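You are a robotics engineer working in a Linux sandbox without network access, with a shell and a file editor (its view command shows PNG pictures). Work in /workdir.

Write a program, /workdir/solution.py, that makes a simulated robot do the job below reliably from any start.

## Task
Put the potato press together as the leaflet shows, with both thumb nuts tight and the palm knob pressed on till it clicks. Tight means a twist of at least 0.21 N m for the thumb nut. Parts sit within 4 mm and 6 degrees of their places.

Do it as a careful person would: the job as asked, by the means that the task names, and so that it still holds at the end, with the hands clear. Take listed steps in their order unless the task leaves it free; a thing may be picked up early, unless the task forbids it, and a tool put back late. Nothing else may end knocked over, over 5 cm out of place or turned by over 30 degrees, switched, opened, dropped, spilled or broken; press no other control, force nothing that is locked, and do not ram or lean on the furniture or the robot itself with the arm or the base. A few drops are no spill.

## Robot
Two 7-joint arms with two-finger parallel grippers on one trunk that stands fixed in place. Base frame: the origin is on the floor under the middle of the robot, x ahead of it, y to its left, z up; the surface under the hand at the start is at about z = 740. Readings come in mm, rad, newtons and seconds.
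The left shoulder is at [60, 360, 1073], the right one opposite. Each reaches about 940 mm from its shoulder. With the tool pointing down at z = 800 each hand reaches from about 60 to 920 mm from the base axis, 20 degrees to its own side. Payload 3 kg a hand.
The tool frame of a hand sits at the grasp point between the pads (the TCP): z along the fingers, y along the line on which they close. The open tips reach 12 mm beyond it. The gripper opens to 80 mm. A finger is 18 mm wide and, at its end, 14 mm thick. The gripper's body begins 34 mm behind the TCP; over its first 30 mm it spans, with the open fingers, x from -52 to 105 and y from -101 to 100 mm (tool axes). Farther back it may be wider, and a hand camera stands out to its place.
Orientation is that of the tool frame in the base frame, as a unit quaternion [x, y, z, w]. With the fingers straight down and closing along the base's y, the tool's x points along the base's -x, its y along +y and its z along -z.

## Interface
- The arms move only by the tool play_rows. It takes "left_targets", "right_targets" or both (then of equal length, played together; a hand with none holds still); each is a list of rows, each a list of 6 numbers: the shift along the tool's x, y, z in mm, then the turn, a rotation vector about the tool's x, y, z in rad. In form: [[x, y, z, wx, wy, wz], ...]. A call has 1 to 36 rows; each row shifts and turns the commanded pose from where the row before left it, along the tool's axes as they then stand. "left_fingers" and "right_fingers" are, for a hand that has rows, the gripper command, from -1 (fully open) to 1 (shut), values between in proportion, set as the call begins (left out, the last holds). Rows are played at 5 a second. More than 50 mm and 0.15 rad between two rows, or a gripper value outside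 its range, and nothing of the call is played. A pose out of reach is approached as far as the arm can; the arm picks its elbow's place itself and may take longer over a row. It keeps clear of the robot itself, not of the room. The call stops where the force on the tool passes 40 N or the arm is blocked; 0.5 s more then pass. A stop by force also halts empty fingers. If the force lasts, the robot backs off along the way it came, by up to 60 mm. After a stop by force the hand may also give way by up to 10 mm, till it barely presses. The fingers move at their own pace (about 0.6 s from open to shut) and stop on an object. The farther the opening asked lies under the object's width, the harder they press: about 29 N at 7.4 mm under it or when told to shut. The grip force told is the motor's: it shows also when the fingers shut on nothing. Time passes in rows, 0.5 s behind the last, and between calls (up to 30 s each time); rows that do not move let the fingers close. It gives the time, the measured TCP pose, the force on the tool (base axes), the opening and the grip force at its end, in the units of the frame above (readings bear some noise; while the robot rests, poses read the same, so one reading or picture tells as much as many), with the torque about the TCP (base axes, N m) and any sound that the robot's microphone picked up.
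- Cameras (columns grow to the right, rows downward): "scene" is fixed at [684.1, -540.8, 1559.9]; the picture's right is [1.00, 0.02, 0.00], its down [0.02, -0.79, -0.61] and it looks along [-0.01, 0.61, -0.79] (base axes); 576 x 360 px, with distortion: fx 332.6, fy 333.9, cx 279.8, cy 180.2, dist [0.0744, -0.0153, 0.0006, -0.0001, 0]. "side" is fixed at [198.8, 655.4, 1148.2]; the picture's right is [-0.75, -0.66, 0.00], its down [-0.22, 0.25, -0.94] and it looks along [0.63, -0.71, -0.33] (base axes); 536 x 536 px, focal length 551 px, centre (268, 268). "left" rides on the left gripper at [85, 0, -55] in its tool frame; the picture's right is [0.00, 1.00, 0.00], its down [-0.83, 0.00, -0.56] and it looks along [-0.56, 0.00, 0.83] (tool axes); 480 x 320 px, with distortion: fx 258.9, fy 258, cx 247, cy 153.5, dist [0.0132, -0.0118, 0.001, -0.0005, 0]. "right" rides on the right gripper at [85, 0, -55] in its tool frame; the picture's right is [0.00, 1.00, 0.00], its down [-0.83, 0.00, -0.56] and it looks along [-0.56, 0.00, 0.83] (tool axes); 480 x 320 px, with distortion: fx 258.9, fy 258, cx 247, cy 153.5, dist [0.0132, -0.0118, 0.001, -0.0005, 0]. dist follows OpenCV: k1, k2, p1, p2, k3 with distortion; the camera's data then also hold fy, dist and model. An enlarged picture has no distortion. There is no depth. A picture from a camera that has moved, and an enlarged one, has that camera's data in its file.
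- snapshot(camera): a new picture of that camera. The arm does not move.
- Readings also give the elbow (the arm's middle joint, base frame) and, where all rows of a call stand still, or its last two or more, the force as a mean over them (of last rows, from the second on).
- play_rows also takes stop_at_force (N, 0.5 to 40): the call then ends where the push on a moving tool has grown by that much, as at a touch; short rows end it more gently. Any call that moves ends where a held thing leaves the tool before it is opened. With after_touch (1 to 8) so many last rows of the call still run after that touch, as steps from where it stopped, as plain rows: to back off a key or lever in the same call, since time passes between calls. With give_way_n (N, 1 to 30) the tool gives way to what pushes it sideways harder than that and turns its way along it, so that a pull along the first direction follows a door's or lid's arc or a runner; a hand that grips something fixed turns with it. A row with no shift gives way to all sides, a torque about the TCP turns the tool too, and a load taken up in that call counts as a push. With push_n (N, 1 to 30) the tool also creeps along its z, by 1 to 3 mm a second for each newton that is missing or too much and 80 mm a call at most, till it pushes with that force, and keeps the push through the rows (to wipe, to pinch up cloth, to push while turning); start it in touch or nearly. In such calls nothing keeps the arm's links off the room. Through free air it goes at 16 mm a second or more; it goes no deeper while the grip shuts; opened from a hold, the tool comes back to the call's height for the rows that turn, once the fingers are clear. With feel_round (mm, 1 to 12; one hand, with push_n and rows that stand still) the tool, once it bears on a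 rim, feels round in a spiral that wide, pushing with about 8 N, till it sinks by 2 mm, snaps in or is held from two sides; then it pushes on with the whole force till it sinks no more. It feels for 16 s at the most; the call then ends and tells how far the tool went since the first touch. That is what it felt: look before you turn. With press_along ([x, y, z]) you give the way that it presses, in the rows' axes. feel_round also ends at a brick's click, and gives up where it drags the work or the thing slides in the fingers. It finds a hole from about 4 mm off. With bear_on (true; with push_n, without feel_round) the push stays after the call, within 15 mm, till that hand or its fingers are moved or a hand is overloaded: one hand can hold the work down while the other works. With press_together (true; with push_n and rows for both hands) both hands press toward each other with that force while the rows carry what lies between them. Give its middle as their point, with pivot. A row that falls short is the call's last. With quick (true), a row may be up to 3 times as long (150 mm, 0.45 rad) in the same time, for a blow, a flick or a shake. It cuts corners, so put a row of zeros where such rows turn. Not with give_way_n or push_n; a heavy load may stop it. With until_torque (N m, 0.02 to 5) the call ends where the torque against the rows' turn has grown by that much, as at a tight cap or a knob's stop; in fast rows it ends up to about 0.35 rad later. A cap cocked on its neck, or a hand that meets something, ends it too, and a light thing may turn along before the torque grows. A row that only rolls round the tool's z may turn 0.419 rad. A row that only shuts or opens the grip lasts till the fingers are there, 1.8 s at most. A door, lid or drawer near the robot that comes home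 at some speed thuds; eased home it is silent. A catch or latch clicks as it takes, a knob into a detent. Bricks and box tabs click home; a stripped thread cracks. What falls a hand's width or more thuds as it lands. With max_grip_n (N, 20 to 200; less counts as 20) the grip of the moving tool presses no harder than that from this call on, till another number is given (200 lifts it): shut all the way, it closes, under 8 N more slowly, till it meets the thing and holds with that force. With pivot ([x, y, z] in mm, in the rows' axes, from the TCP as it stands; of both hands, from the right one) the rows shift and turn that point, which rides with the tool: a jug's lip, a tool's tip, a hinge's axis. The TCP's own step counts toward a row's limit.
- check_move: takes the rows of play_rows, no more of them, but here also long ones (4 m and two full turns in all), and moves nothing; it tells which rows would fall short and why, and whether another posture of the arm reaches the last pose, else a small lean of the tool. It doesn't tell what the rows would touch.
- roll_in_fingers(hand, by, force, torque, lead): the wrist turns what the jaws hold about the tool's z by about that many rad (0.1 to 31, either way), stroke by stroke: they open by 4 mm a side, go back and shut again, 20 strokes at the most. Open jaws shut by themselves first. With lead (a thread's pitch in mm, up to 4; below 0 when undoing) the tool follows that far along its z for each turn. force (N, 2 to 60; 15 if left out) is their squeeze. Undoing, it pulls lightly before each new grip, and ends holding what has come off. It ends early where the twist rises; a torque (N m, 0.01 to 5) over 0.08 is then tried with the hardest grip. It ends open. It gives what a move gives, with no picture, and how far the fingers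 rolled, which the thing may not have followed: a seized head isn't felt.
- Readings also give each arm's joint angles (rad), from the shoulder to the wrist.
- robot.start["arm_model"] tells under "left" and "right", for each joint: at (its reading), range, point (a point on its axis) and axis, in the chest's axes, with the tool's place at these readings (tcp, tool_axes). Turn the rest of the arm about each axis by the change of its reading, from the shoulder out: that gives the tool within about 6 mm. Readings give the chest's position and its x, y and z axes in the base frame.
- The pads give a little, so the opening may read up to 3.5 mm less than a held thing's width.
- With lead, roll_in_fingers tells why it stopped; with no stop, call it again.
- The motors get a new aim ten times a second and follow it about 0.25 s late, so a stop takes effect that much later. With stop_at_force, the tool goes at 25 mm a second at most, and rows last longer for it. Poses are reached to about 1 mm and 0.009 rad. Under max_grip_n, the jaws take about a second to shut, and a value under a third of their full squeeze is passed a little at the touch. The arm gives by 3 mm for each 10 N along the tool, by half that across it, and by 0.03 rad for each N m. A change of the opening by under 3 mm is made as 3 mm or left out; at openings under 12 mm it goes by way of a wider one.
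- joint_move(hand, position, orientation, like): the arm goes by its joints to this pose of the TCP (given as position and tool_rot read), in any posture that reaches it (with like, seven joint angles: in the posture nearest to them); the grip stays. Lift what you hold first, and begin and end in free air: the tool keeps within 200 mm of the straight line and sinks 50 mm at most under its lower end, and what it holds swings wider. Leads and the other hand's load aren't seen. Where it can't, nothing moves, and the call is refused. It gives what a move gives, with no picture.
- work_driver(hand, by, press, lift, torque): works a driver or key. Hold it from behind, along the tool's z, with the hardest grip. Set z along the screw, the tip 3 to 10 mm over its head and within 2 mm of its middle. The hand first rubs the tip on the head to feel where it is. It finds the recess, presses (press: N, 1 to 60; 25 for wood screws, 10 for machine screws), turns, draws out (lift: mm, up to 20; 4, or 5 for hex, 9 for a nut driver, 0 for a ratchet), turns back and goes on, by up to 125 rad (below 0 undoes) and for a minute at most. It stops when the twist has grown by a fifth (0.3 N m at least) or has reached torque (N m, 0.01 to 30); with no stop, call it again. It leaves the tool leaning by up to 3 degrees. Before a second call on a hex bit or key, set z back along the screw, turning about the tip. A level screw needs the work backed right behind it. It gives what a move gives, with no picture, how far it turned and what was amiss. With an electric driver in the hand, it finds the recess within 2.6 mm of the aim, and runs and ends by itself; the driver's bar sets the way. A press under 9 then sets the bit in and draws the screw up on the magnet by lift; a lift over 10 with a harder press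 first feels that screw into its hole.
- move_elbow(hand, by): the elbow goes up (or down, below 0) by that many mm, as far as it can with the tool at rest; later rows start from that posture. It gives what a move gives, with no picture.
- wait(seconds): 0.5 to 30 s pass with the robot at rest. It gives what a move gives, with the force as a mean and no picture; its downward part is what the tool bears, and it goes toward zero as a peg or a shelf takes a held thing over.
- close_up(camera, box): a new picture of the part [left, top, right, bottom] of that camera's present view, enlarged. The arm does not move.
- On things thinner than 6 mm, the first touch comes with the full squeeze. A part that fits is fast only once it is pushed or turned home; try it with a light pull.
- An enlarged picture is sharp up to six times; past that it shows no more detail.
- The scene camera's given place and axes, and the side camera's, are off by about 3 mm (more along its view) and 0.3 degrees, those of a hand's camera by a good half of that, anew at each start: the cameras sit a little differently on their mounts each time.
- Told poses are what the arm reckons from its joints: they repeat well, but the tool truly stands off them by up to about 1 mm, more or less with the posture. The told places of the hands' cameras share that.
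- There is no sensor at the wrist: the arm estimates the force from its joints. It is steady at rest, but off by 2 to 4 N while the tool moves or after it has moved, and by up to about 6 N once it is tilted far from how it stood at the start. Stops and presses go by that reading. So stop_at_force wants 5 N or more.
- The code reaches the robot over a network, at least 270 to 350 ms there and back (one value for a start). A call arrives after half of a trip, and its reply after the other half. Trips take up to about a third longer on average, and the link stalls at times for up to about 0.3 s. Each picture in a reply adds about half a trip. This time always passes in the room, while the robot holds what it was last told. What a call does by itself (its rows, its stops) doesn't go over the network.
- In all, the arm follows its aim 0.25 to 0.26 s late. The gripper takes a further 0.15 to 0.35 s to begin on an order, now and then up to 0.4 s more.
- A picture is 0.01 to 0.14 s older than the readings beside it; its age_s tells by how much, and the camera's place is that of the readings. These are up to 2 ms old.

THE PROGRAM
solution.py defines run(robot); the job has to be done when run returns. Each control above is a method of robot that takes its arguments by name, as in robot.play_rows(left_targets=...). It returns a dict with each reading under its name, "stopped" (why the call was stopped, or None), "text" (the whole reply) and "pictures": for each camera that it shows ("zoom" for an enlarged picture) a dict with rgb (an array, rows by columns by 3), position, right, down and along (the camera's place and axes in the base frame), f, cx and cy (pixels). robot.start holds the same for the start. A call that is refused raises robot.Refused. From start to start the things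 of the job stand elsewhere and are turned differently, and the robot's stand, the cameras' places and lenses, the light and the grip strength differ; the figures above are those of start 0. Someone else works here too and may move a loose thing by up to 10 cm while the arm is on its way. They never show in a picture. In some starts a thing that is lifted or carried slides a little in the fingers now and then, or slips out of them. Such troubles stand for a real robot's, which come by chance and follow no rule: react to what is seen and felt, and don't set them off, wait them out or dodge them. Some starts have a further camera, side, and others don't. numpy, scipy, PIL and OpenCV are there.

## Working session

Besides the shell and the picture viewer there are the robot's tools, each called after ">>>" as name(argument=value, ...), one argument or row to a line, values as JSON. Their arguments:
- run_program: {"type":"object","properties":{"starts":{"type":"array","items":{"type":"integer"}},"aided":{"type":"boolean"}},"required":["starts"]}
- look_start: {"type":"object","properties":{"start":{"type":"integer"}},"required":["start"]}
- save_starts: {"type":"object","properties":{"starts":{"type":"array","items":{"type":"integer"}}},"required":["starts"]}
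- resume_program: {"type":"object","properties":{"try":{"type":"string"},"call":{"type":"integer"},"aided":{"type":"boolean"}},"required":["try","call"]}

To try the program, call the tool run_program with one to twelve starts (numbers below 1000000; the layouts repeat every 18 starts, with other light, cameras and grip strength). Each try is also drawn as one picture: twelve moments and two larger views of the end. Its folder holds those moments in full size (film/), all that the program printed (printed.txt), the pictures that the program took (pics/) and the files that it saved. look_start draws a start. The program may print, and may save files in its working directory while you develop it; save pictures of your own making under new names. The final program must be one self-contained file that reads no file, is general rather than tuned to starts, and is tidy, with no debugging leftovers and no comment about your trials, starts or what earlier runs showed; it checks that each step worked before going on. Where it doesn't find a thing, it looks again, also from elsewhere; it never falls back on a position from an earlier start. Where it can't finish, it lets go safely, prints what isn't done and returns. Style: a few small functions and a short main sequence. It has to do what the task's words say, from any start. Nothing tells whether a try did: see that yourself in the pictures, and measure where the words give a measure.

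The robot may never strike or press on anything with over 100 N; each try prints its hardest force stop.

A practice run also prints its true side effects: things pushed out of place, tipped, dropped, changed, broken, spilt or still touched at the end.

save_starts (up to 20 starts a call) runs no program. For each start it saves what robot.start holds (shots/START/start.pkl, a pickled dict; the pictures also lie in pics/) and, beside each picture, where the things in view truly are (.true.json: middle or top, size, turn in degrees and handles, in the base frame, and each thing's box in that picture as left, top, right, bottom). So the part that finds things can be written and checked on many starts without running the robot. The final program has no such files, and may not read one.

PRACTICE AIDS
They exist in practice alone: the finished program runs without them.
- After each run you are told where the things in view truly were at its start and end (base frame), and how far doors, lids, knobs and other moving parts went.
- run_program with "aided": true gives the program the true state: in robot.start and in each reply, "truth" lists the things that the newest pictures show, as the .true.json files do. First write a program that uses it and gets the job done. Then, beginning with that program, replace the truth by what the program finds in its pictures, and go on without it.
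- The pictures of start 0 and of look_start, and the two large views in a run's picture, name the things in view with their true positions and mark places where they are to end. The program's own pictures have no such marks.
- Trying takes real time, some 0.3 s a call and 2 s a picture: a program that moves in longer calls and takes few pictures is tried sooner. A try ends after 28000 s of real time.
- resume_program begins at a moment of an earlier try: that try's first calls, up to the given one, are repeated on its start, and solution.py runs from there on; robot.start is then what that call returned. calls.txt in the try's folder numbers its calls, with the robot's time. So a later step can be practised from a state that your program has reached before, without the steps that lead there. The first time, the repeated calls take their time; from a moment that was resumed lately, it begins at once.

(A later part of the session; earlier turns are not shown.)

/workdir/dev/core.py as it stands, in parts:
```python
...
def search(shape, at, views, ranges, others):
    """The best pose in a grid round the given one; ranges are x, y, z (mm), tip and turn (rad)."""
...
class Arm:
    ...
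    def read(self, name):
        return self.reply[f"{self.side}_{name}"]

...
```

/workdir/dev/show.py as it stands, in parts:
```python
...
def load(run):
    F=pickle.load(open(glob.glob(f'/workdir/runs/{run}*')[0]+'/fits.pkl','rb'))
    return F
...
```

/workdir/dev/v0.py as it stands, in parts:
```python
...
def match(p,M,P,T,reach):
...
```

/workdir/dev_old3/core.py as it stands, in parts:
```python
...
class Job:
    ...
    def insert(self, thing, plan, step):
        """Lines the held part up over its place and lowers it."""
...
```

```bash
cd /workdir && ls runs | tail -1 && grep -hE "^   (roll|wrench|HEARD|check)|thumb" runs/030_start71/printed.txt | cut -c1-220
```

```text
030_start71
thumb nut -70 time 0 call 262
   roll [-1.6 -0.7  3.2] [-0.28, -0.01, 0.14] 44.8 {'time': 658.5, 'fingers rolled': 17.977, 'strokes': 7}
   roll [-1.4  0.3 -0. ] [-0.05, 0.05, 0.17] 44.8 {'time': 721.9, 'fingers rolled': 15.708, 'strokes': 6}
   wrench 0.14 29.1 43.6 {'time': 731.2}
   roll [-1.4 -0.5 -1.5] [-0.05, 0.03, 0.23] 46.2 {'stopped': 'the twist at the wrist rose to the torque asked for', 'time': 766.9, 'fingers rolled': 2.985, 'strokes': 5}
   wrench 0.26 28.8 43.7 {'stopped': 'stopped in row 2 (right hand): the torque grew by the amount asked; th', 'time': 772.8}
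   wrench 0.13 28.6 44.1 {'stopped': 'stopped in row 2 (right hand): the torque grew by the amount asked; th', 'time': 781.1}
   wrench 0.1 28.6 41.9 {'stopped': 'stopped in row 4 (right hand): the torque grew by the amount asked; th', 'time': 789.6}
   check [-0.7  0.8  0.2] 0.3 0.8 #5 true [-1.0, -0.0] z -0 tilt 0
thumb nut 70 time 798.3 call 303
   roll [-0.3  0.1  4. ] [-0.01, -0.44, 0.07] 45.6 {'time': 925.5, 'fingers rolled': 18.85, 'strokes': 7}
   roll [-0.6  0.1  0.7] [0.18, 0.05, 0.05] 45.6 {'time': 991.1, 'fingers rolled': 15.708, 'strokes': 6}
   wrench 0.1 29.1 44.4 {'time': 1001.2}
   roll [-0.4 -0.3 -0.3] [0.11, -0.31, 0.31] 45.9 {'stopped': 'the twist at the wrist rose to the torque asked for', 'time': 1017.8, 'fingers rolled': 2.251, 'strokes': 3}
   wrench -0.24 28.6 44.0 {'stopped': 'stopped in row 4 (left hand): the torque grew by the amount asked; the', 'time': 1025.1}
   wrench 0.14 28.6 44.7 {'stopped': 'stopped in row 2 (left hand): the torque grew by the amount asked; the', 'time': 1033.3}
   wrench -0.08 28.6 43.8 {'stopped': 'stopped in row 7 (left hand): the torque grew by the amount asked; the', 'time': 1042.6}
   check [ 0.3  0.1 -0.3] 0.1 0.77 #14 true [0.0, 1.0] z -0 tilt 0
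```

```bash
cd /workdir && python3 - <<'EOF'
import glob,re,collections
stat=collections.Counter()
for d in sorted(glob.glob('runs/02[0-7]_start*')):
    L=open(d+'/printed.txt').read().split('\n')
    step=None; seq=[]
    out=[]
    for l in L+['END x time 0 call 0']:
        m=re.match(r'^([a-zA-Z ]+) (-?\w+) time .* call',l)
        if m:
            if step:
                stat[step,'n']+=1
                if sum(s.startswith('B') for s in seq)>1 and any('!' in s for s in seq): out.append((step,' '.join(seq)))
            step=m.group(1); seq=[]
        elif l.startswith('   base'): seq.append('B')
        elif l.startswith('   pick'): seq.append('P')
        elif l.startswith('   down') or l.startswith('   feel'):
            v=[float(x) for x in re.search(r'\[(.*?)\]',l).group(1).split()]
            seq.append(f"{l[3]}({v[0]:.1f},{v[1]:.1f},{v[2]:.0f}){'!' if 'stopped' in l else ''}")
    for o in out: print(d[5:],o)
print(stat)
EOF
```

```text
022_start55 ('ricing disc', 'P B d(0.2,-0.4,77)! d(0.6,-0.8,77) B d(0.8,-0.0,77)! d(0.9,-0.9,77) f(2.5,-0.7,78) B d(0.4,-0.6,77)! d(0.6,-0.8,77) f(-0.1,0.0,77) P B d(0.2,0.6,73)')
022_start61 ('hopper cradle', 'P B d(0.7,0.2,170)! d(0.7,-0.9,170)! B d(-0.7,-0.1,168)! d(-1.5,-0.1,157)! f(-1.3,-1.6,77) B d(-1.3,-0.2,145)! d(-1.1,-0.2,144)! f(-1.4,0.1,64) P B d(-0.6,-0.9,57)')
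025_start54 ('bridge bar', 'P B d(0.4,-0.9,169)! d(0.3,-0.6,169)! B d(0.8,-0.1,168)! d(0.2,0.8,146)')
027_start69 ('bridge bar', 'P B d(0.1,-0.1,168)! d(0.3,-0.7,167)! B d(0.6,0.2,146)')
027_start71 ('hopper cradle', 'P B d(0.2,0.1,146)! d(0.3,0.0,146)! B d(-0.2,-0.3,170)! d(-0.3,-0.4,170)! f(-1.2,-1.7,159)! B d(0.4,-0.5,168)! d(-0.8,-0.8,158)! f(0.2,1.3,77) P B d(-0.7,-0.1,58)')
027_start72 ('bridge bar', 'P B d(-0.2,-0.8,170)! d(-0.3,-0.4,169)! B d(-0.4,-0.1,146)')
027_start73 ('bridge bar', 'P B d(0.6,-0.3,170)! d(0.3,-0.3,170)! B d(-0.1,-0.2,148)')
027_start74 ('bridge bar', 'P B d(0.4,-1.0,170)! d(0.5,-0.6,170)! B d(0.4,-0.2,169)! d(0.3,0.5,148)')
027_start76 ('hopper cradle', 'P B d(0.2,-0.4,142)! d(-0.1,-1.1,139)! B d(0.9,-0.3,152)! d(-0.7,0.7,146)! f(-0.9,0.5,65) B d(-1.2,-1.2,140)! d(-1.5,-1.3,138)! f(-1.6,-0.1,133)! P B d(-0.7,0.2,58)!')
027_start77 ('bridge bar', 'P B d(-0.1,-0.2,170)! d(-0.0,-0.4,170)! B d(1.1,0.1,146)')
Counter({('spacer sleeve', 'n'): 68, ('   HEARD', 'n'): 58, ('thumb nut', 'n'): 40, ('mash cup', 'n'): 30, ('hopper cradle', 'n'): 29, ('ricing disc', 'n'): 28, ('hopper tube', 'n'): 28, ('press plunger', 'n'): 28, ('bridge bar', 'n'): 25, ('buffer ring', 'n'): 20, ('palm knob', 'n'): 20})
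```

```bash
cd /workdir && cat dev/p1_shapes.py
```

```text
"""Puts the potato press together. Lengths are in mm; a pose is a 4 x 4 matrix."""
from contextlib import suppress
from dataclasses import dataclass
from itertools import chain, islice, product

import cv2
import numpy as np
from numpy.linalg import inv, norm
from scipy.ndimage import maximum_filter
from scipy.spatial import cKDTree
from scipy.spatial.transform import Rotation

TABLE = 740.0


# ---------------------------------------------------------------- geometry

def pose(xyz=(0, 0, 0), turn=(0, 0, 0)):
    matrix = np.eye(4)
    matrix[:3, :3] = Rotation.from_rotvec(turn).as_matrix()
    matrix[:3, 3] = xyz
    return matrix


def up(height):
    return pose((0, 0, height))


def at_height(matrix, z):
    return up(z - matrix[2, 3]) @ matrix


def spin(degrees):
    return pose(turn=(0, 0, np.radians(degrees)))


def lean(degrees):
    return pose(turn=(0, np.radians(degrees), 0))


def apply(matrix, points):
    return np.asarray(points, float) @ matrix[..., :3, :3].swapaxes(-1, -2) + (
        matrix[:3, 3] if matrix.ndim == 2 else matrix[:, None, :3, 3])


def turn_of(matrix):
    return Rotation.from_matrix(matrix[:3, :3]).as_rotvec()


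def heading(matrix):
    """Turn about the vertical in degrees, read from the y axis."""
    return np.degrees(np.arctan2(-matrix[0, 1], matrix[1, 1]))


def slope(matrix):
    """Degrees between the z axis and straight up."""
    return np.degrees(np.arccos(np.clip(matrix[2, 2], -1, 1)))


# ---------------------------------------------------------------- the parts

@dataclass(frozen=True)
class Solid:
    """An upright cylinder of radius rx or, given ry, a block with these half widths."""
    z0: float
    z1: float
    rx: float
    ry: float = 0
    x: float = 0
    y: float = 0
    bore: float = 0
    top: float = 0      # the radius of the upper edge, where that is rounded off


@dataclass(frozen=True)
class Shape:
    """A part with its foot at z = 0."""
    name: str
    solids: tuple
    rims: tuple = ()    # further circular edges, as (x, radius, z)
    face: float = 0     # the height of the level face by which it is found
    grip: float = 0     # how high above the foot the finger tips reach down to
    width: float = 0    # between the pads
    squeeze: float = 80     # how far under that width the jaws are told to go
    grip_turns: tuple = (0,)
    falls: tuple = ()   # the tilts at which it may lie after a fall, and from which it has to be righted
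    foot: float = 0     # how high above the foot it is then taken
    plain: float = 0.56     # with this share of its outline in the pictures, it is plain to see

    @property
    def round(self):
        return not any(s.ry for s in self.solids)

    @property
    def height(self):
        return max(s.z1 for s in self.solids)

    @property
    def spins(self):
        """The turns about its axis that leave the part looking the same."""
        return [spin(angle) for angle in range(0, 360, 5 if self.round else 180)]


POSTS = (-70, 70)
BASE = Shape("press base",
             (Solid(0, 15.3, 95, 55), *(Solid(15.3, 144.5, 6, x=x) for x in POSTS),
              *(Solid(146, 169, 4, x=x) for x in POSTS)),
             ((0, 31, 15.3), *((x, 3, 170) for x in POSTS)), face=15.3)
SLEEVE = Shape("spacer sleeve", (Solid(0, 42, 11),), ((0, 6.55, 40.5), (0, 6.55, 1.5)),
               face=41.5, grip=30, width=22, falls=(90,), foot=14)
CUP = Shape("mash cup", (Solid(2.5, 37.2, 30),), ((0, 26.7, 37.2), (0, 27.7, 0)),
            face=37.2, grip=22, width=60, falls=(90, 180), foot=9)
CRADLE = Shape("hopper cradle",
               (Solid(0, 12, 37, bore=31), Solid(0, 12, 24.5, 12.4, -59.5), Solid(0, 12, 24.5, 12.4, 59.5)),
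               ((0, 32, 12), (0, 28, 0), *((x, 7.2, z) for x in POSTS for z in (0, 12))),
               face=12, grip=1.5, width=74, grip_turns=(40, -40), falls=(180,), foot=4.5)
DISC = Shape("ricing disc", (Solid(0.4, 1.9, 29.6),), face=1.9, grip=-2.5, width=59, plain=0.6)
TUBE = Shape("hopper tube", (Solid(0, 59.5, 29.9, bore=28),), ((0, 27.9, 60), (0, 27.9, 0)),
             face=60, grip=42, width=60, falls=(90,), foot=20)
PLUNGER = Shape("press plunger", (Solid(1.5, 10, 26), Solid(10, 101.5, 6), Solid(103, 114.2, 4)),
                ((0, 3.2, 115),), face=10, grip=82, width=12, falls=(103,), foot=35, plain=0.4)
BRIDGE = Shape("bridge bar", (Solid(0, 12, 86, 14),), ((0, 7, 12), *((x, 4.5, 12) for x in POSTS)),
               face=12, grip=1.5, width=28, plain=0.72)
NUT = Shape("thumb nut", (Solid(4.3, 15.2, 14), Solid(0, 4.3, 8)), ((0, 4.3, 15.2), (0, 4.3, 0)),
            face=15.2, grip=4, width=30, falls=(180,), foot=6)
RING = Shape("buffer ring", (Solid(0.5, 8.5, 13),), ((0, 6.75, 7.6),), face=8.3, grip=1.5, width=26, squeeze=2.2)
KNOB = Shape("palm knob", (Solid(1.7, 22.4, 21, top=19.45),), ((0, 4.2, 0),),
             face=22.4, grip=5, width=42, falls=(180,), foot=9)
REST = Shape("disc rest", (Solid(0, 8, 25), Solid(8, 20, 18)), face=20)
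LEAFLET = Shape("leaflet", (Solid(-1, 0, 210, 148, y=148),))
SPOT = Shape("spot to press on", (Solid(0, 1, 1),))


def standing(shape):
    """How a thing is laid out on the table."""
    if shape is LEAFLET:
        return pose((0, 0, 5), (np.radians(60), 0, 0))
    return up(REST.face if shape is DISC else 0)


def lying(shape, tilt):
    """The part tilted by so many degrees, a long one about its length, with its lowest point at z = 0."""
    tipped = lean(tilt) if shape.round else pose(turn=(np.radians(tilt), 0, 0))
    return up(-apply(tipped, skin(shape.solids))[:, 2].min()) @ tipped if tilt else up(0)


def landing(shape, at):
    """The way of resting on a level face that is most like this pose."""
    return lying(shape, min((0, *shape.falls), key=lambda tilt: abs(tilt - slope(at))))


def settled(shape, at):
    """The nearest pose in which the part rests flat on the table, or on its rest."""
    rest, axis = landing(shape, at), np.cross((0, 0, 1), at[:3, 2])
    turned = pose(turn=axis / (norm(axis) + 1e-9) * np.radians(slope(rest) - slope(at))) @ pose(turn=turn_of(at))
    return pose((*at[:2, 3], TABLE + rest[2, 3] + REST.face * (shape is DISC and at[2, 3] > TABLE + 15))) @ turned


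def propped(shape, at):
    """Whether the part leans or lies on something else."""
    flat = settled(shape, at)
    return abs(slope(at) - slope(flat)) > 5 or abs(at[2, 3] - flat[2, 3]) > 3


def end_over_end(shape, at):
    return at @ up(shape.height) @ lean(180)


def circle(x, y, radius, z):
    count = int(24 + 1.5 * radius)
    angle, piece = np.linspace(0, 2 * np.pi, count, endpoint=False), 2 * np.pi * radius / count
    cos, sin = np.cos(angle), np.sin(angle)
    return np.c_[x + radius * cos, y + radius * sin, z + 0 * cos, -piece * sin, piece * cos, 0 * cos]


def line(a, b):
    a, b = np.array(a, float), np.array(b, float)
    count = int(np.clip(norm(b - a) / 3, 4, 40))
    share = (np.arange(count)[:, None] + 0.5) / count
    return np.c_[a + share * (b - a), np.tile((b - a) / count, (count, 1))]


def edges(solid, eye):
    """Rows of (point, short piece of the edge there) along the edges that the solid can show to this eye."""
    s = solid
    if s.ry:
        corners = [(s.x + i * s.rx, s.y + j * s.ry) for i, j in ((1, 1), (-1, 1), (-1, -1), (1, -1))]
        return [line((*corners[i - 1], z), (*corners[i], z)) for i in range(4) for z in (s.z0, s.z1)]
    toward = np.arctan2(eye[1] - s.y, eye[0] - s.x)
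    aside = np.arccos(s.rx / max(s.rx, np.hypot(eye[0] - s.x, eye[1] - s.y)))
    flanks = [(s.x + s.rx * np.cos(a), s.y + s.rx * np.sin(a)) for a in (toward - aside, toward + aside)]
    return ([circle(s.x, s.y, s.rx, s.z0), circle(s.x, s.y, s.top or s.rx, s.z1)]
            + [line((*p, s.z0), (*p, s.z1)) for p in flanks if s.z1 - s.z0 > 4 and aside > 0.3])


def on_side(at):
    return 45 < slope(at) < 135


def levelled(shape, at):
    """A level frame with the part's heading, at the point where the fingers take it."""
    return pose(apply(at, (0, 0, shape.grip))) @ spin(heading(at))


def hidden(points, eye, solids, grow=-0.25):
    """Which of the points have one of the solids between them and the eye."""
    ray = eye - points + 1e-9
    result = np.zeros(len(points), bool)
    for s in solids:
        start = points - (s.x, s.y, (s.z0 + s.z1) / 2)
        half = np.array([s.rx, s.ry or s.rx, (s.z1 - s.z0) / 2]) + grow
        a, b = (-half - start) / ray, (half - start) / ray
        enter, leave = np.minimum(a, b).max(1), np.maximum(a, b).min(1)
        if not s.ry:
            length = (ray[:, :2] ** 2).sum(1)
            nearest = -(start[:, :2] * ray[:, :2]).sum(1) / length
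            chord = nearest ** 2 - ((start[:, :2] ** 2).sum(1) - half[0] ** 2) / length
            chord = np.sqrt(np.maximum(chord, 0))
            enter, leave = np.maximum(enter, nearest - chord), np.minimum(leave, nearest + chord)
        enter, leave = np.maximum(enter, 0), np.minimum(leave, 1)
        widest = np.maximum(*(norm(start[:, :2] + share[:, None] * ray[:, :2], axis=1) for share in (enter, leave)))
        result |= (enter < leave) & (widest >= s.bore)
    return result


def outline(shape, eye):
    """Points and tangents of the edges that an eye sees, all in the part's own frame."""
    rows = np.concatenate([e for s in shape.solids for e in edges(s, eye)])
    rows = [rows[~hidden(rows[:, :3], eye, shape.solids)]]
    for x, radius, z in shape.rims:
        rim = circle(x, 0, radius, z)
        rows.append(rim[~hidden(rim[:, :3] + 3 * eye / norm(eye), eye, shape.solids)])
    rows = np.concatenate(rows)
    return rows[:, :3], rows[:, 3:]


def skin(solids):
    """Points spread over the solids' surface."""
    points = []
    for s in solids:
        levels = np.linspace(s.z0, s.z1, int((s.z1 - s.z0) / 8) + 2)
        if s.ry:
            across = [np.linspace(c - r, c + r, int(r / 4) + 2) for c, r in ((s.x, s.rx), (s.y, s.ry))]
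            points.append(np.array(list(product(*across, levels))))
        else:
            points += [circle(s.x, s.y, s.rx, z)[::2, :3] for z in levels]
    return np.concatenate(points)


def depth_in(solid, points):
    """How deep the points lie in the solid; below 0, how far they are from it."""
    s = solid
    local = np.abs(points - (s.x, s.y, (s.z0 + s.z1) / 2))
    across = local[:, :2] - (s.rx, s.ry) if s.ry else norm(local[:, :2], axis=1) - s.rx
    beyond = np.c_[across, local[:, 2] - (s.z1 - s.z0) / 2]
    return -norm(np.maximum(beyond, 0), axis=1) - np.minimum(beyond.max(1), 0)


def hand_solids(opening):
    """The gripper, its camera and the wrist, in the tool's frame; the fingers come first."""
    fingers = [Solid(z0, z1, half, thick / 2, y=side * (opening / 2 + gap + thick / 2))
               for side in (-1, 1)
               for z0, z1, half, gap, thick in ((-5, 12, 9, 0, 14), (-19, -5, 10, 6, 15), (-33, -19, 11, 13, 13))]
    return (*fingers, Solid(-60, -33, 23, 104), Solid(-152, -60, 32, 104), Solid(-300, -107, 46, 46),
            Solid(-80, -44, 12, 16, -40), Solid(-84, -46, 19, 18, 91), Solid(-100, -68, 30, 8, 57))


@dataclass(eq=False)
class Thing:
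    shape: Shape
    pose: np.ndarray
    seat: np.ndarray = None     # its place on the base, once it is fitted

    @property
    def points(self):
        return apply(self.pose, skin(self.shape.solids))

    def overlaps(self, other):
        """Whether some of the other's core lies within it."""
        core = apply(inv(self.pose), other.points + 0.2 * (other.points.mean(0) - other.points))
        return any((depth_in(s, core) > 0).any() for s in self.shape.solids)

    def clear_of(self, others):
        return not any(self.overlaps(other) or other.overlaps(self) for other in others)
```

```bash
cd /workdir && sed -n '/^bridge bar 0/,/^thumb nut -70/p' runs/027_start76/printed.txt | cut -c1-250; python3 - <<'EOF'
import glob,re,collections
import numpy as np
S=collections.defaultdict(list)
for d in sorted(glob.glob('/workdir/runs/02[0-7]_start*')):
    step=None
    for l in open(d+'/printed.txt'):
        m=re.match(r'^([a-z][a-zA-Z ]+) (-?\w+) time .* call',l)
        if m: step=m.group(1)
        elif l.startswith('   base'): S[step].append(float(l.split()[-1]))
for k,v in S.items(): print(k,len(v),np.sort(v)[:6],np.median(v))
EOF
```

```text
bridge bar 0 time 886.3 call 365
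   pick right [535.2  58.5 756.2] 84.0 tilt -24.0 cost 13.1
   seen [-0.43  0.93 -0.  ] 0.96 [ 0.4  0.7  0.3  2.   0.6  0.2 -1.4]
   grip 27.7 40.4 [-0.58 -0.79  0.04] 0.94 bias [ 0. -0. -0.] [-0.2 -0.  -0. ]
   held [ 0.01 -0.02  0.02] [-0.1 -0.1 -0. ] 0.77 27.7 #79 true [1.0, -0.0] z 0 tilt 1
   base [696.3   70.2  739.76] 174.42 0.18 0.0
the base is not where it was
   !! at 913.0 call 378 [('right', [691.0, 35.0, 959.0], 27.7, {'time': 913.0}), ('left', [430.0, 420.0, 1060.0], 79.8, {'time': 891.5})]
   !! truth [('bar', [693.0, 34.0, 949.0], 1)]
survey leaflet [833.  56.] 0.96 knob [ 552. -202.] 0.91 nut [ 658. -256.] 0.81 nut [ 793. -209.] 0.80 ring [ 720. -183.] 0.78 rest [559. 330.] 0.00
   examine [([535.0, 61.0, 740.0], 0, 0.96, 2237)] #81 true [1.0, -0.0] z 0 tilt 0
   backdrop 0.0 True
   pick right [534.6  59.8 756.2] 84.0 tilt -24.0 cost 14.1
   seen [-0.69  1.05  0.  ] 0.95 [ 0.4  0.7  0.3  2.   0.6  0.2 -1.4]
   grip 27.7 39.8 [-1.49 -0.85  0.08] 0.93 bias [-0.1  0.   0. ] [0.  0.1 0. ]
   held [0.07 0.03 0.  ] [ 0. -0.  0.] 0.78 27.7 #86 true [0.0, 0.0] z -0 tilt 0
   base [697.99  71.06 739.97] 174.45 0.15 0.0
the base is not where it was
   !! at 1018.8 call 423 [('right', [691.0, 35.0, 959.0], 27.7, {'time': 1018.8}), ('left', [429.0, 420.0, 1060.0], 79.8, {'time': 996.9})]
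   !! truth [('bar', [692.0, 34.0, 949.0], 0)]
survey leaflet [833.  56.] 0.96 knob [ 552. -202.] 0.91 nut [ 658. -256.] 0.81 nut [ 793. -209.] 0.80 ring [ 720. -183.] 0.78 rest [559. 330.] 0.00
   examine [([534.0, 62.0, 740.0], 0, 0.96, 2220)] #88 true [1.0, 0.0] z 0 tilt 0
   backdrop 0.02 True
   pick right [533.9  60.7 756.2] 84.0 tilt -24.0 cost 15.3
   seen [-0.87  0.95 -0.  ] 0.96 [ 0.4  0.7  0.3  2.   0.6  0.2 -1.4]
   grip 27.7 39.8 [-0.48 -0.84  0.  ] 0.94 bias [-0.1 -0.   0. ] [-0.1  0.1  0. ]
   held [-0.04  0.04 -3.87] [ 0.3  0.4 -0. ] 0.83 27.7 #93 true [0.0, 0.0] z 0 tilt 0
   base [694.64  67.91 739.94] 174.0 0.15 0.09
the base is not where it was
   !! at 1123.0 call 468 [('right', [690.0, 35.0, 958.0], 27.7, {'time': 1123.0}), ('left', [430.0, 420.0, 1060.0], 79.8, {'time': 1101.6})]
   !! truth [('bar', [692.0, 34.0, 945.0], 0)]
survey leaflet [833.  56.] 0.96 knob [ 552. -202.] 0.91 nut [ 658. -256.] 0.81 nut [ 793. -209.] 0.80 ring [ 720. -183.] 0.78 rest [559. 330.] 0.00
   examine [([534.0, 63.0, 739.0], 0, 0.96, 2226)] #95 true [-0.0, 0.0] z 0 tilt 0
   backdrop 0.07 True
   pick left [533.3  61.2 756. ] -96.0 tilt 30.0 cost 15.7
   seen [ 0.37 -0.36 -0.  ] 0.95 [ 0.6  0.7  0.1  1.9 -0.6  1.  -0.6]
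   grip 27.7 40.1 [-0.1   0.01 -0.01] 0.93 bias [ 0. -0. -0.] [-0.   0.2  0. ]
   held [ 0.08 -0.    0.13] [-0.1 -0.   0. ] 0.86 27.7 #100 true [-0.0, -0.0] z -0 tilt 0
   base [695.08  68.24 739.71] 174.63 0.12 0.61
   down [-1.000e-01 -2.000e-01  1.463e+02] [0.9, 1.8, 5.3] {'time': 1232.9}
   let go {'time': 1235.2}
   check [-0.5  0.2  0. ] 0.2 0.84 #102 true [0.0, -0.0] z 0 tilt 0
thumb nut -70 time 1246.8 call 522
spacer sleeve 64 [0.61 0.62 0.62 0.63 0.64 0.66] 0.78
mash cup 29 [0.73 0.74 0.75 0.76 0.76 0.76] 0.8
hopper cradle 37 [0.61 0.61 0.66 0.69 0.7  0.7 ] 0.75
ricing disc 31 [0.65 0.66 0.68 0.69 0.69 0.69] 0.74
hopper tube 28 [0.55 0.67 0.67 0.67 0.67 0.68] 0.71
press plunger 26 [0.58 0.63 0.63 0.63 0.63 0.64] 0.675
bridge bar 29 [0.   0.   0.09 0.38 0.42 0.43] 0.6
thumb nut 40 [0.74 0.75 0.76 0.79 0.8  0.8 ] 0.82
buffer ring 20 [0.68 0.73 0.73 0.74 0.75 0.76] 0.8
palm knob 20 [0.66 0.73 0.77 0.77 0.78 0.79] 0.815
```

```bash
cd /workdir && cat dev/p2_vision.py; cat dev/show.py
```

```text
# ---------------------------------------------------------------- seeing

def camera_pose(picture):
    axes = np.c_[picture["right"], picture["down"], picture["along"]]
    return pose(picture["position"], Rotation.from_matrix(axes).as_rotvec())


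def edge_field(image):
    """Each pixel's edge as a vector at twice its angle; its length nears 1 at a clear edge."""
    image = cv2.GaussianBlur(image, (0, 0), 0.9)
    gx, gy = (cv2.Sobel(image, -1, *axis, scale=1 / 8) for axis in ((1, 0), (0, 1)))
    xx, yy, xy = (gx * gx).sum(2), (gy * gy).sum(2), (gx * gy).sum(2)
    faint = (0.035 * (image.mean(2) + 30)) ** 2
    return np.dstack([xx - yy, 2 * xy]) / (xx + yy + faint)[..., None]


def sample(image, pixels, mode=cv2.INTER_LINEAR):
    flat = pixels.reshape(len(pixels), -1, 2).astype(np.float32)
    return cv2.remap(image, flat, None, mode).reshape(*pixels.shape[:-1], -1)


class View:
    """A picture of a hand's camera, with the poses of the camera and the tool."""

    def __init__(self, picture, camera, tool, opening):
        self.picture, self.camera, self.tool, self.opening = picture, camera, tool, opening
        self.rgb = picture["rgb"].astype(np.float32)
        self.smooth = cv2.GaussianBlur(self.rgb, (0, 0), 0.8)
        self.field, self.mask = edge_field(self.rgb), None

    def pixels(self, points, camera=None):
        p = self.picture
        local = apply(inv(self.camera if camera is None else camera), points)
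        depth = np.maximum(local[..., 2], 1)
        x, y = local[..., 0] / depth, local[..., 1] / depth
        k1, k2, p1, p2, _ = p.get("dist", [0] * 5)
        r2 = np.minimum(x * x + y * y, 3)
        gain = 1 + k1 * r2 + k2 * r2 * r2
        x, y = x * gain + 2 * p1 * x * y + p2 * (r2 + 2 * x * x), y * gain + 2 * p2 * x * y + p1 * (r2 + 2 * y * y)
        return np.stack([p["cx"] + p["f"] * x, p["cy"] + p.get("fy", p["f"]) * y], -1) - 0.5

    def covers(self, others):
        return [(self.tool, hand_solids(self.opening)[:6])] + [(t.pose, t.shape.solids) for t in others]

    def shows(self, points, others=()):
        """Which points lie in the picture and behind neither the fingers nor the other things."""
        pixels = self.pixels(points)
        seen = ((pixels > 3) & (pixels < np.array(self.rgb.shape[1::-1]) - 4)).all(1)
        for frame, solids in self.covers(others):
            back = inv(frame)
            seen &= ~hidden(apply(back, points), apply(back, self.camera[:3, 3]), solids,
                            0.7 if frame is self.tool else -0.4)
        return seen

    def without(self, others):
        """The view with no edges on the picture's border, the fingers and the other things."""
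        mask = np.zeros(self.rgb.shape[:2], np.float32)
        mask[2:-2, 2:-2] = 1
        for frame, solids in self.covers(others):
            for solid in solids[1:] if solids is BASE.solids else solids:
                points = apply(frame, skin((solid,)))
                pixels = self.pixels(points[apply(inv(self.camera), points)[:, 2] > 20])
                if len(pixels):
                    cv2.fillConvexPoly(mask, cv2.convexHull(pixels.round().astype(np.int32)), 0)
        view = View(self.picture, self.camera, self.tool, self.opening)
        view.mask = cv2.erode(mask, np.ones((3, 3)))
        view.field *= view.mask[..., None]
        return view

    def trace(self, shape, at, others=()):
        """The visible edge points of a part (own frame), their pixels, the normals and the lengths there."""
        points, tangents = outline(shape, apply(inv(at), self.camera[:3, 3]))
        seen = self.shows(apply(at, points), others)
        points, tangents = points[seen], tangents[seen]
        pixels = self.pixels(apply(at, points))
        along = 20 * (self.pixels(apply(at, points + tangents / 20)) - pixels)
        lengths = norm(along, axis=1) + 1e-9
        return points, pixels, along[:, ::-1] * (-1, 1) / lengths[:, None], lengths

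    def nearest_edges(self, pixels, normals, reach):
        """The best edge within reach along each normal, and a weight for its clearness."""
        steps = np.arange(-reach - 1, reach + 1.01, 0.5)
        strip = pixels[:, None] + steps[:, None] * normals[:, None]
        aside = 1.5 * normals[:, None, ::-1] * (1, -1)
        profile = sum(sample(self.smooth, strip + k * aside, cv2.INTER_CUBIC) for k in (-1, 0, 1)) / 3
        rise = norm(profile[:, 2:] - profile[:, :-2], axis=2)
        before, here, after, steps = rise[:, :-2], rise[:, 1:-1], rise[:, 2:], steps[2:-2]
        merit = (here >= before) * (here > after) * np.sqrt(here) * np.exp(-0.7 * (steps / reach) ** 2)
        best = np.arange(len(pixels)), merit.argmax(1)
        bend = np.minimum(before[best] - 2 * here[best] + after[best], -1e-6)
        offset = steps[best[1]] + np.clip(0.25 * (before[best] - after[best]) / bend, -0.5, 0.5)
        return pixels + offset[:, None] * normals, (merit[best] > 0) * here[best] ** 2 / (here[best] ** 2 + 25)


def support(shape, at, views, others=(), nearby=None):
    """Which share of the part's outline lies on edges in the pictures, at a pose or at each of some nearby."""
    total, length = np.zeros(() if nearby is None else len(nearby)), 0
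    for view in views:
        points, _, normals, lengths = view.trace(shape, at, others)
        if len(points):
            doubled = np.c_[normals[:, 0] ** 2 - normals[:, 1] ** 2, 2 * normals.prod(1)]
            pixels = view.pixels(apply(at if nearby is None else nearby, points))
            total += (sample(view.field, pixels) * doubled).sum(-1) @ lengths
            length += lengths.sum()
    return total / max(length, 150)


def evidence(shape, at, views, others):
    """Like support, but the more so the longer the outline is that agrees."""
    return (support(shape, at, views, others) - 0.35) * sum(view.trace(shape, at, others)[3].sum() for view in views)


def search(shape, at, views, ranges, others):
    """The best pose in a grid round the given one; ranges are x, y, z (mm), tip and turn (rad)."""
    step = 3 * min(norm(view.camera[:3, 3] - at[:3, 3]) / view.picture["f"] for view in views)
    size = np.abs(skin(shape.solids) - (0, 0, shape.grip)).max()
    x, y, z, tips, turns = (np.linspace(-half, half, 2 * min(round(half / stride), 36) + 1) * (half > stride / 2)
                            for half, stride in zip(ranges, (step, step, step, 2 * step / size, step / size)))
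    shifts = np.tile(np.eye(4), (len(x) * len(y) * len(z), 1, 1))
    shifts[:, :3, 3] = list(product(x, y, z))
    best, frame = (-1, at), levelled(shape, at)
    for tip, turn in product(tips, (0,) if shape.round and abs(at[2, 2]) > 0.99 else turns):
        turned = pose(turn=(0, tip, turn)) @ inv(frame) @ at
        poses = frame @ shifts @ turned
        scores = support(shape, frame @ turned, views, others, poses)
        if scores.max() > best[0]:
            best = scores.max(), poses[scores.argmax()]
    return best[1]


def fit(shape, at, views, spread, others=(), lens=False, reaches=(4, 3, 2, 2, 1.5)):
    """Draws the part's outline onto the pictures' edges.

    spread tells how far each shift (mm) and turn (rad) of the part may be off. With lens, the
    camera's place on its mount is fitted too. Returns the pose and that correction.
    """
    spread = np.array([*spread, *([3, 3, 3, 0.003, 0.003, 0.003] if lens else [])], float)
    frame = levelled(shape, at)

    def poses(values):
        step = np.r_[values * spread, np.zeros(6)]
        return frame @ pose(step[:3], step[3:6]) @ inv(frame) @ at, pose(step[6:9], step[9:12])

    def misses(values):
        part, mount = poses(values)
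        return np.concatenate([((view.pixels(apply(part, points), camera @ mount) - found) * normals).sum(1)
                               for view, camera, points, normals, found, _ in matches])

    values, cameras = np.zeros(len(spread)), [view.camera for view in views]
    for reach in reaches:
        matches = []
        for view, camera in zip(views, cameras):
            points, pixels, normals, _ = view.trace(shape, poses(values)[0], others)
            if len(points):
                matches.append((view, camera, points, normals, *view.nearest_edges(pixels, normals, reach)))
        if not matches:
            break
        miss, clearness = misses(values), np.concatenate([m[-1] for m in matches])
        slopes = np.array([misses(values + 1e-3 * axis) - miss for axis in np.eye(len(values))]).T * 1e3
        step = np.zeros(len(values))
        for _ in range(6):
            weights = 0.5 * clearness / (1 + ((miss + slopes @ step) / (0.3 * reach)) ** 2)
            step = -np.linalg.solve(slopes.T * weights @ slopes + np.eye(len(values)),
                                    slopes.T * weights @ miss + values)
        values = values + step
        for view, camera in zip(views, cameras):
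            view.camera = camera @ poses(values)[1]
    return poses(values)


def locate(shape, at, views, ranges, spread, others=(), **options):
    """A part's pose near the given one, and how well the pictures support it."""
    at = fit(shape, search(shape, at, views, ranges, others), views, spread, others, **options)[0]
    return at, support(shape, at, views, others)


def measure_load(shape, expected, view):
    """The pose of a part in the fingers, where it can slide down and swing between the pads."""
    aside, swing = (0.02, 1e-3) if shape in (DISC, RING) else (1, 0.02)     # a flat circle hides its distance
    spread = aside, aside, 2, swing, swing, 1e-4 if shape.round else 0.03
    return locate(shape, expected, [view], (aside, aside, 5, 4 * swing, 0), spread)


CELL = 1.5
GRID = np.dstack(np.meshgrid(np.arange(470, 1020, CELL), np.arange(-420, 560, CELL)))
ON_TABLE = (5, 5, 0.01, 1e-4, 1e-4, 0.1)
PROPPED = (5, 5, 5, 0.15, 0.15, 0.1)


def plan_field(views, height):
    """The mean edge field of the pictures, laid onto a level plane over the table."""
    grid = np.dstack([GRID, np.full(GRID.shape[:2], TABLE + height)])
    total, count = 0, 0.5
    for view in views:
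        pixels = view.pixels(grid)
        seen = sample(view.mask, pixels)
        total, count = total + edge_field(sample(view.rgb, pixels)) * seen, count + seen
    return total / count


def guesses(shape, views):
    """The poses on the table at which the pictures best show the edges of a thing's level face."""
    rest = standing(shape)
    height = apply(rest, (0, 0, shape.face))[2]
    points, tangents = outline(shape, apply(inv(rest), (0, 0, 1e4)))
    level = np.abs(apply(rest, points)[:, 2] - height) < 2
    field, half = plan_field(views, height), int(norm(points[level, :2], axis=1).max() / CELL) + 2
    turns = (0,) if shape.round else range(-130, -50) if shape is LEAFLET else range(0, 180, 2)
    scores = []
    for turn in turns:
        placed = spin(turn) @ rest
        cells = np.round(apply(placed, points[level])[:, 1::-1] / CELL).astype(int) + half
        tx, ty, _ = placed[:3, :3] @ tangents[level].T / norm(tangents[level], axis=1)
        kernel = np.zeros((2 * half + 1, 2 * half + 1, 2), np.float32)
        np.add.at(kernel, tuple(cells.T), np.c_[ty * ty - tx * tx, -2 * tx * ty])
        scores.append(sum(cv2.filter2D(field[..., k], -1, kernel[..., k], borderType=cv2.BORDER_CONSTANT)
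                          for k in (0, 1)))
    best, which = np.max(scores, 0), np.argmax(scores, 0)
    peaks = sorted(map(tuple, np.argwhere(best == maximum_filter(best, max(15, half)))), key=lambda c: -best[c])
    return [pose((*GRID[cell], TABLE)) @ spin(turns[which[cell]]) @ rest for cell in peaks[:6]]


def find(wanted, views, known, least):
    """As many of the wanted shapes as the pictures show standing on the table, beside the known things."""
    finds, bare = [], [view.without(known) for view in views]
    for shape in dict.fromkeys(wanted):
        ranges, spread = (7, 7, 0, 0, 0.02), ON_TABLE
        if shape is LEAFLET:
            ranges, spread = (30, 3, 0, 0, 0), (10, 3, 3, 0.01, 0.01, 0.01)
        finds += [(shape, *locate(shape, at, views, ranges, spread, known)) for at in guesses(shape, bare)]
    found = []
    for shape, at, score in sorted(finds, key=lambda entry: -entry[2]):
        thing = Thing(shape, at)
        missing = wanted.count(shape) > sum(t.shape is shape for t in found)
        if missing and score > least and thing.clear_of(known + found):
            found.append(thing)
            thing.score = score  # dbg
    return found


def hunt(shape, places, views, known):
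    """Yields the poses at which the pictures may show a fallen part, the doubtful ones last.

    Each of the places is a spot round which to look, and the part's tilt.
    """
    bare, doubtful = [view.without(known) for view in views], []
    for spot, tilt in places:
        near, rest = [view for view in bare if view.shows(spot[None, :3, 3])[0]], lying(shape, tilt)
        if near:
            at = spot @ pose(-apply(rest, (0, 0, shape.grip)) * (1, 1, 0)) @ rest
            at = search(shape, at, near, (40, 40, 0, 0, np.pi), ())
            at, score = locate(shape, at, views, (4, 4, 0, 0, 0.1), PROPPED, known)
            thing = Thing(shape, up(6) @ at)    # lifted off what it may lean on
            open_to_view = any(view.shows(thing.points.mean(0)[None], known)[0] for view in near)
            if score > shape.plain - 0.15 and open_to_view and thing.clear_of(known):
                if score > shape.plain - 0.05: print('      hunt', at[:3, 3].round(), slope(at).round(), score.round(2))  # dbg
                if score > shape.plain + 0.05:
                    yield at
                else:
                    doubtful.append((score, at))
    yield from (at for _, at in sorted(doubtful, key=lambda entry: -entry[0]))
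import sys,pickle,glob; sys.path.insert(0,'/workdir/dev')
import core; from core import *; from sheet import sheet
SH={s.name:s for s in vars(core).values() if isinstance(s,Shape)}
def load(run):
    F=pickle.load(open(glob.glob(f'/workdir/runs/{run}*')[0]+'/fits.pkl','rb'))
    return F
def views(f): return [View(*v) for v in f['views']]
def others(f): return [Thing(SH[n],p) for n,p in f['others']]
def draw(v,shape,at,oth=(),gain=None,col=(0,255,0)):
    im=cv2.resize(v.picture['rgb'],None,fx=2,fy=2,interpolation=cv2.INTER_CUBIC)
    im=np.clip(im*(gain or min(2,215/np.percentile(im,97))),0,255).astype(np.uint8)
    if shape is not None:
        for u in v.trace(shape,at,oth)[1]: cv2.circle(im,(int(round(u[0]*2+.5)),int(round(u[1]*2+.5))),2,col,-1)
    return im
if __name__=='__main__':
    F=load(sys.argv[1])
    if len(sys.argv)==2: print(' '.join(f"{i}:{f['shape'].split()[-1]}" for i,f in enumerate(F)))
    else:
        out=[]
        for a in sys.argv[2:]:
            i,_,j=a.partition('.'); f=F[int(i)]; v=views(f)[int(j or -1)]
            out.append((a+' '+f['shape'],draw(v,SH[f['shape']],f['at'],others(f))))
        sheet(out,'/workdir/pics/a.png',4 if len(out)>6 else 3 if len(out)>4 else 2,1 if len(out)>6 else 1.2)
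```

```bash
cd /workdir && python3 - <<'EOF'
import sys; sys.path.insert(0,'dev')
from show import *
F=load('027_start76')
print([(i,f['shape']) for i,f in enumerate(F)][76:103])
EOF
python3 dev/show.py 027_start76 80.0 80.1 101.0 101.1
```

```text
[(76, 'bridge bar'), (77, 'bridge bar'), (78, 'bridge bar'), (79, 'bridge bar'), (80, 'press base'), (81, 'bridge bar'), (82, 'bridge bar'), (83, 'bridge bar'), (84, 'bridge bar'), (85, 'bridge bar'), (86, 'bridge bar'), (87, 'press base'), (88, 'bridge bar'), (89, 'bridge bar'), (90, 'bridge bar'), (91, 'bridge bar'), (92, 'bridge bar'), (93, 'bridge bar'), (94, 'press base'), (95, 'bridge bar'), (96, 'bridge bar'), (97, 'bridge bar'), (98, 'bridge bar'), (99, 'bridge bar'), (100, 'bridge bar'), (101, 'press base'), (102, 'bridge bar')]
```

View /workdir/pics/a.png

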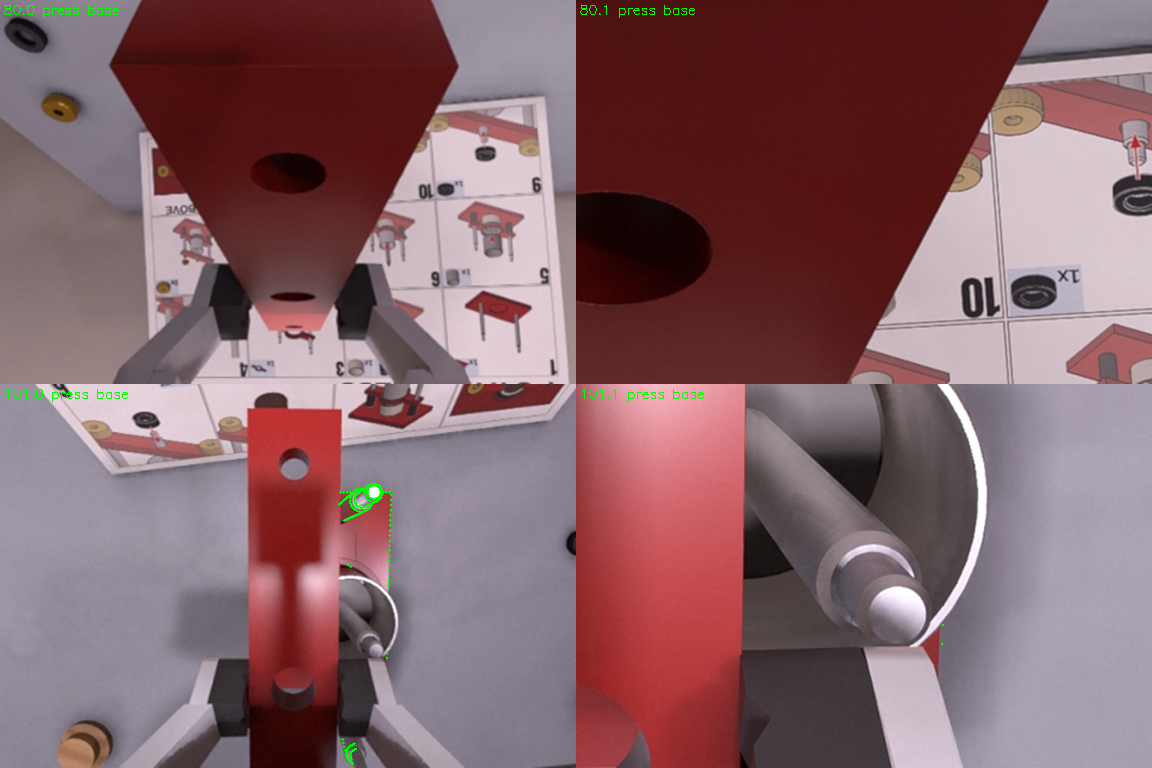

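```bash
cd /workdir && python3 - <<'EOF'
import glob,re,collections
import numpy as np
S=collections.defaultdict(list)
for d in sorted(glob.glob('/workdir/runs/0[12][0-9]_start*')):
    step=None
    for l in open(d+'/printed.txt'):
        m=re.match(r'^([a-z][a-zA-Z ]+) (-?\w+) time .* call',l)
        if m: step=m.group(1)
        elif l.startswith('   pick'):
            m=re.search(r'tilt (\S+)',l); tilt=float(m.group(1)) if m else None
        elif l.startswith('   base'): S[step].append((tilt,float(l.split()[-1]),d[-11:]))
for k,v in S.items():
    c=collections.defaultdict(list)
    for t,s,d in v: c[t].append(s)
    print(k,{t:(len(s),min(s)) for t,s in sorted(c.items(),key=lambda e:e[0] or 0)})
print([x for x in S['bridge bar'] if x[1]<0.5])
EOF
cat dev/plans.py; cat dev/state.py; sed -n '/def look_at_base/,/^class Job/p' dev/p4_job.py
```

```text
spacer sleeve {-42.0: (3, 0.44), -30.0: (7, 0.5), -24.0: (20, 0.57), -20.0: (2, 0.64), -18.0: (1, 0.68), -12.0: (10, 0.67), -10.0: (4, 0.66), -6.0: (42, 0.67), -0.0: (27, 0.67)}
mash cup {-6.0: (18, 0.8), -0.0: (34, 0.7)}
hopper cradle {-6.0: (2, 0.72), -0.0: (57, 0.59)}
ricing disc {-12.0: (5, 0.65), -6.0: (19, 0.59), -0.0: (26, 0.64)}
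hopper tube {-24.0: (1, 0.68), -18.0: (2, 0.45), -12.0: (28, 0.64), -6.0: (11, 0.62), -0.0: (3, 0.76)}
press plunger {-24.0: (5, 0.5), -18.0: (7, 0.5), -12.0: (21, 0.52), -6.0: (7, 0.56), -0.0: (3, 0.65)}
bridge bar {-24.0: (3, 0.0), -12.0: (18, 0.33), -6.0: (10, 0.47), -0.0: (7, 0.46), 30.0: (2, 0.61)}
thumb nut {-0.0: (66, 0.64)}
buffer ring {-12.0: (14, 0.68), -6.0: (14, 0.74)}
palm knob {-18.0: (1, 0.73), -12.0: (10, 0.66), -6.0: (14, 0.77), -0.0: (2, 0.79)}
[(-12.0, 0.46, '015_start46'), (-0.0, 0.46, '015_start47'), (-6.0, 0.47, '015_start48'), (-12.0, 0.33, '015_start49'), (-12.0, 0.48, '019_start49'), (-12.0, 0.43, '022_start62'), (-12.0, 0.42, '025_start54'), (-12.0, 0.38, '027_start70'), (-12.0, 0.46, '027_start71'), (-24.0, 0.0, '027_start76'), (-24.0, 0.0, '027_start76'), (-24.0, 0.09, '027_start76')]
import sys,time; sys.path.insert(0,'/workdir/dev')
from show import *
class Fake:
    def __init__(s,n): s.start=pickle.load(open(f'/workdir/shots/{n}/start.pkl','rb'))
for n in map(int,sys.argv[1:]):
    t0=time.time()
    job=Job(Fake(n)); L=[Thing(SH[a],p) for a,p in pickle.load(open(f'/workdir/dev/layout{n}.pkl','rb'))]
    job.base=L[0]; job.note(L[1:])
    s=''
    def desc(plan,goal):
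        global s
        arm=plan.arm; arm.aim=plan.start@plan.hold; ways=[]
        arm.follow=lambda way,**k:(ways.append(way),True)[1]
        job.carry(plan,goal); w=ways[0]
        st=[inv(a)@b for a,b in zip([arm.aim]+w,w)]
        assert max(norm(x[:3,3]) for x in st)<50 and max(norm(turn_of(x)) for x in st)<.15
        h=[p[2,3]-TABLE-plan.hold[2,3] for p in w]
        return f"{plan.arm.side[0]}{np.degrees(np.arcsin(plan.hold[2,0])):.0f}/{plan.cost:.0f}h{np.median(h):.0f}"
    def pick(plan):
        if not plan.arm: raise Setback
    def put(plan,at):
        global s
        s+=f"RELAY({desc(plan,up(20)@at@plan.hold)})"; job.thing.pose=at
    job.pick,job.put_down=pick,put
    for step in STEPS:
        s+=' '+step.shape.name.split()[-1][:3]+':'
        try:
            plan=job.choose(step)
            s+=desc(plan,job.tool_for(plan,step,max(step.entry+25,190-plan.hold[2,3])))
        except Setback: s+='FAIL'
        thing=job.thing
        thing.seat=pose((step.x,0,step.seat)); job.loose.remove(thing); job.fitted.append(thing); job.set_base(job.base.pose)
    print(n,s,f'{time.time()-t0:.0f}s')
import sys; sys.path.insert(0,'/workdir/dev')
from show import *
class Fake:
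    Refused=RuntimeError
    def __init__(s,n): s.start=pickle.load(open(f'/workdir/shots/{n%18}/start.pkl','rb'))
def job_at(run,nfit):
    d=glob.glob(f'/workdir/runs/{run}*')[0]
    s=next(s for s in pickle.load(open(d+'/states.pkl','rb')) if len(s['fitted'])==nfit)
    job=Job(Fake(int(d.split('start')[-1])))
    job.base=Thing(BASE,s['base']); job.fitted=[Thing(SH[n],p,q) for n,p,q in s['fitted']]; job.loose=[Thing(SH[n],p) for n,p in s['loose']]
    return job
    def look_at_base(self, arm, step):
        """Measures the base anew with the camera that measured the load."""
        spots = [(step.x + i, j, z) for i in (-9, 9) for j in (-9, 9) for z in (135, 180)]
        if step.x == 0 and step.entry < 178:
            spots = [(i, j, z) for i in (-75, 75) for j in (-30, 30) for z in (15, 170)]
        views = [arm.look(), arm.look(apply(self.base.pose, spots))]
        at, score = locate(BASE, self.base.pose, views, (2, 2, 0, 0, 0), (1.5, 1.5, 0.5, 0.002, 0.002, 0.01),
                           self.others(self.base))
        print('   base', at[:3, 3].round(2), heading(at).round(2), slope(at).round(2), score.round(2))  # dbg
        if score < 0.3:
            raise Setback("the base is not where it was")
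        self.set_base(at)

    def seated(self, thing, step, arm):
        """Whether the pictures show the part in its place."""
        thing.pose = self.place(step, step.seat)
        for views in self.close_views(thing.points, arm):
            at, score = locate(thing.shape, thing.pose, views, (1.5, 1.5, 8, 0, 0), (1, 1, 3, 0.03, 0.03, 0.01),
                               self.others(thing))
            off = inv(thing.pose) @ at
            print('   check', off[:3, 3].round(1), slope(off).round(1), score.round(2), _true(self, thing))  # dbg
            if score > thing.shape.plain - 0.1 and np.abs(off[:3, 3]).max() < 3.2 and slope(off) < 4:
                return True
        return False


# ---------------------------------------------------------------- the job

class Job(Bench):
```

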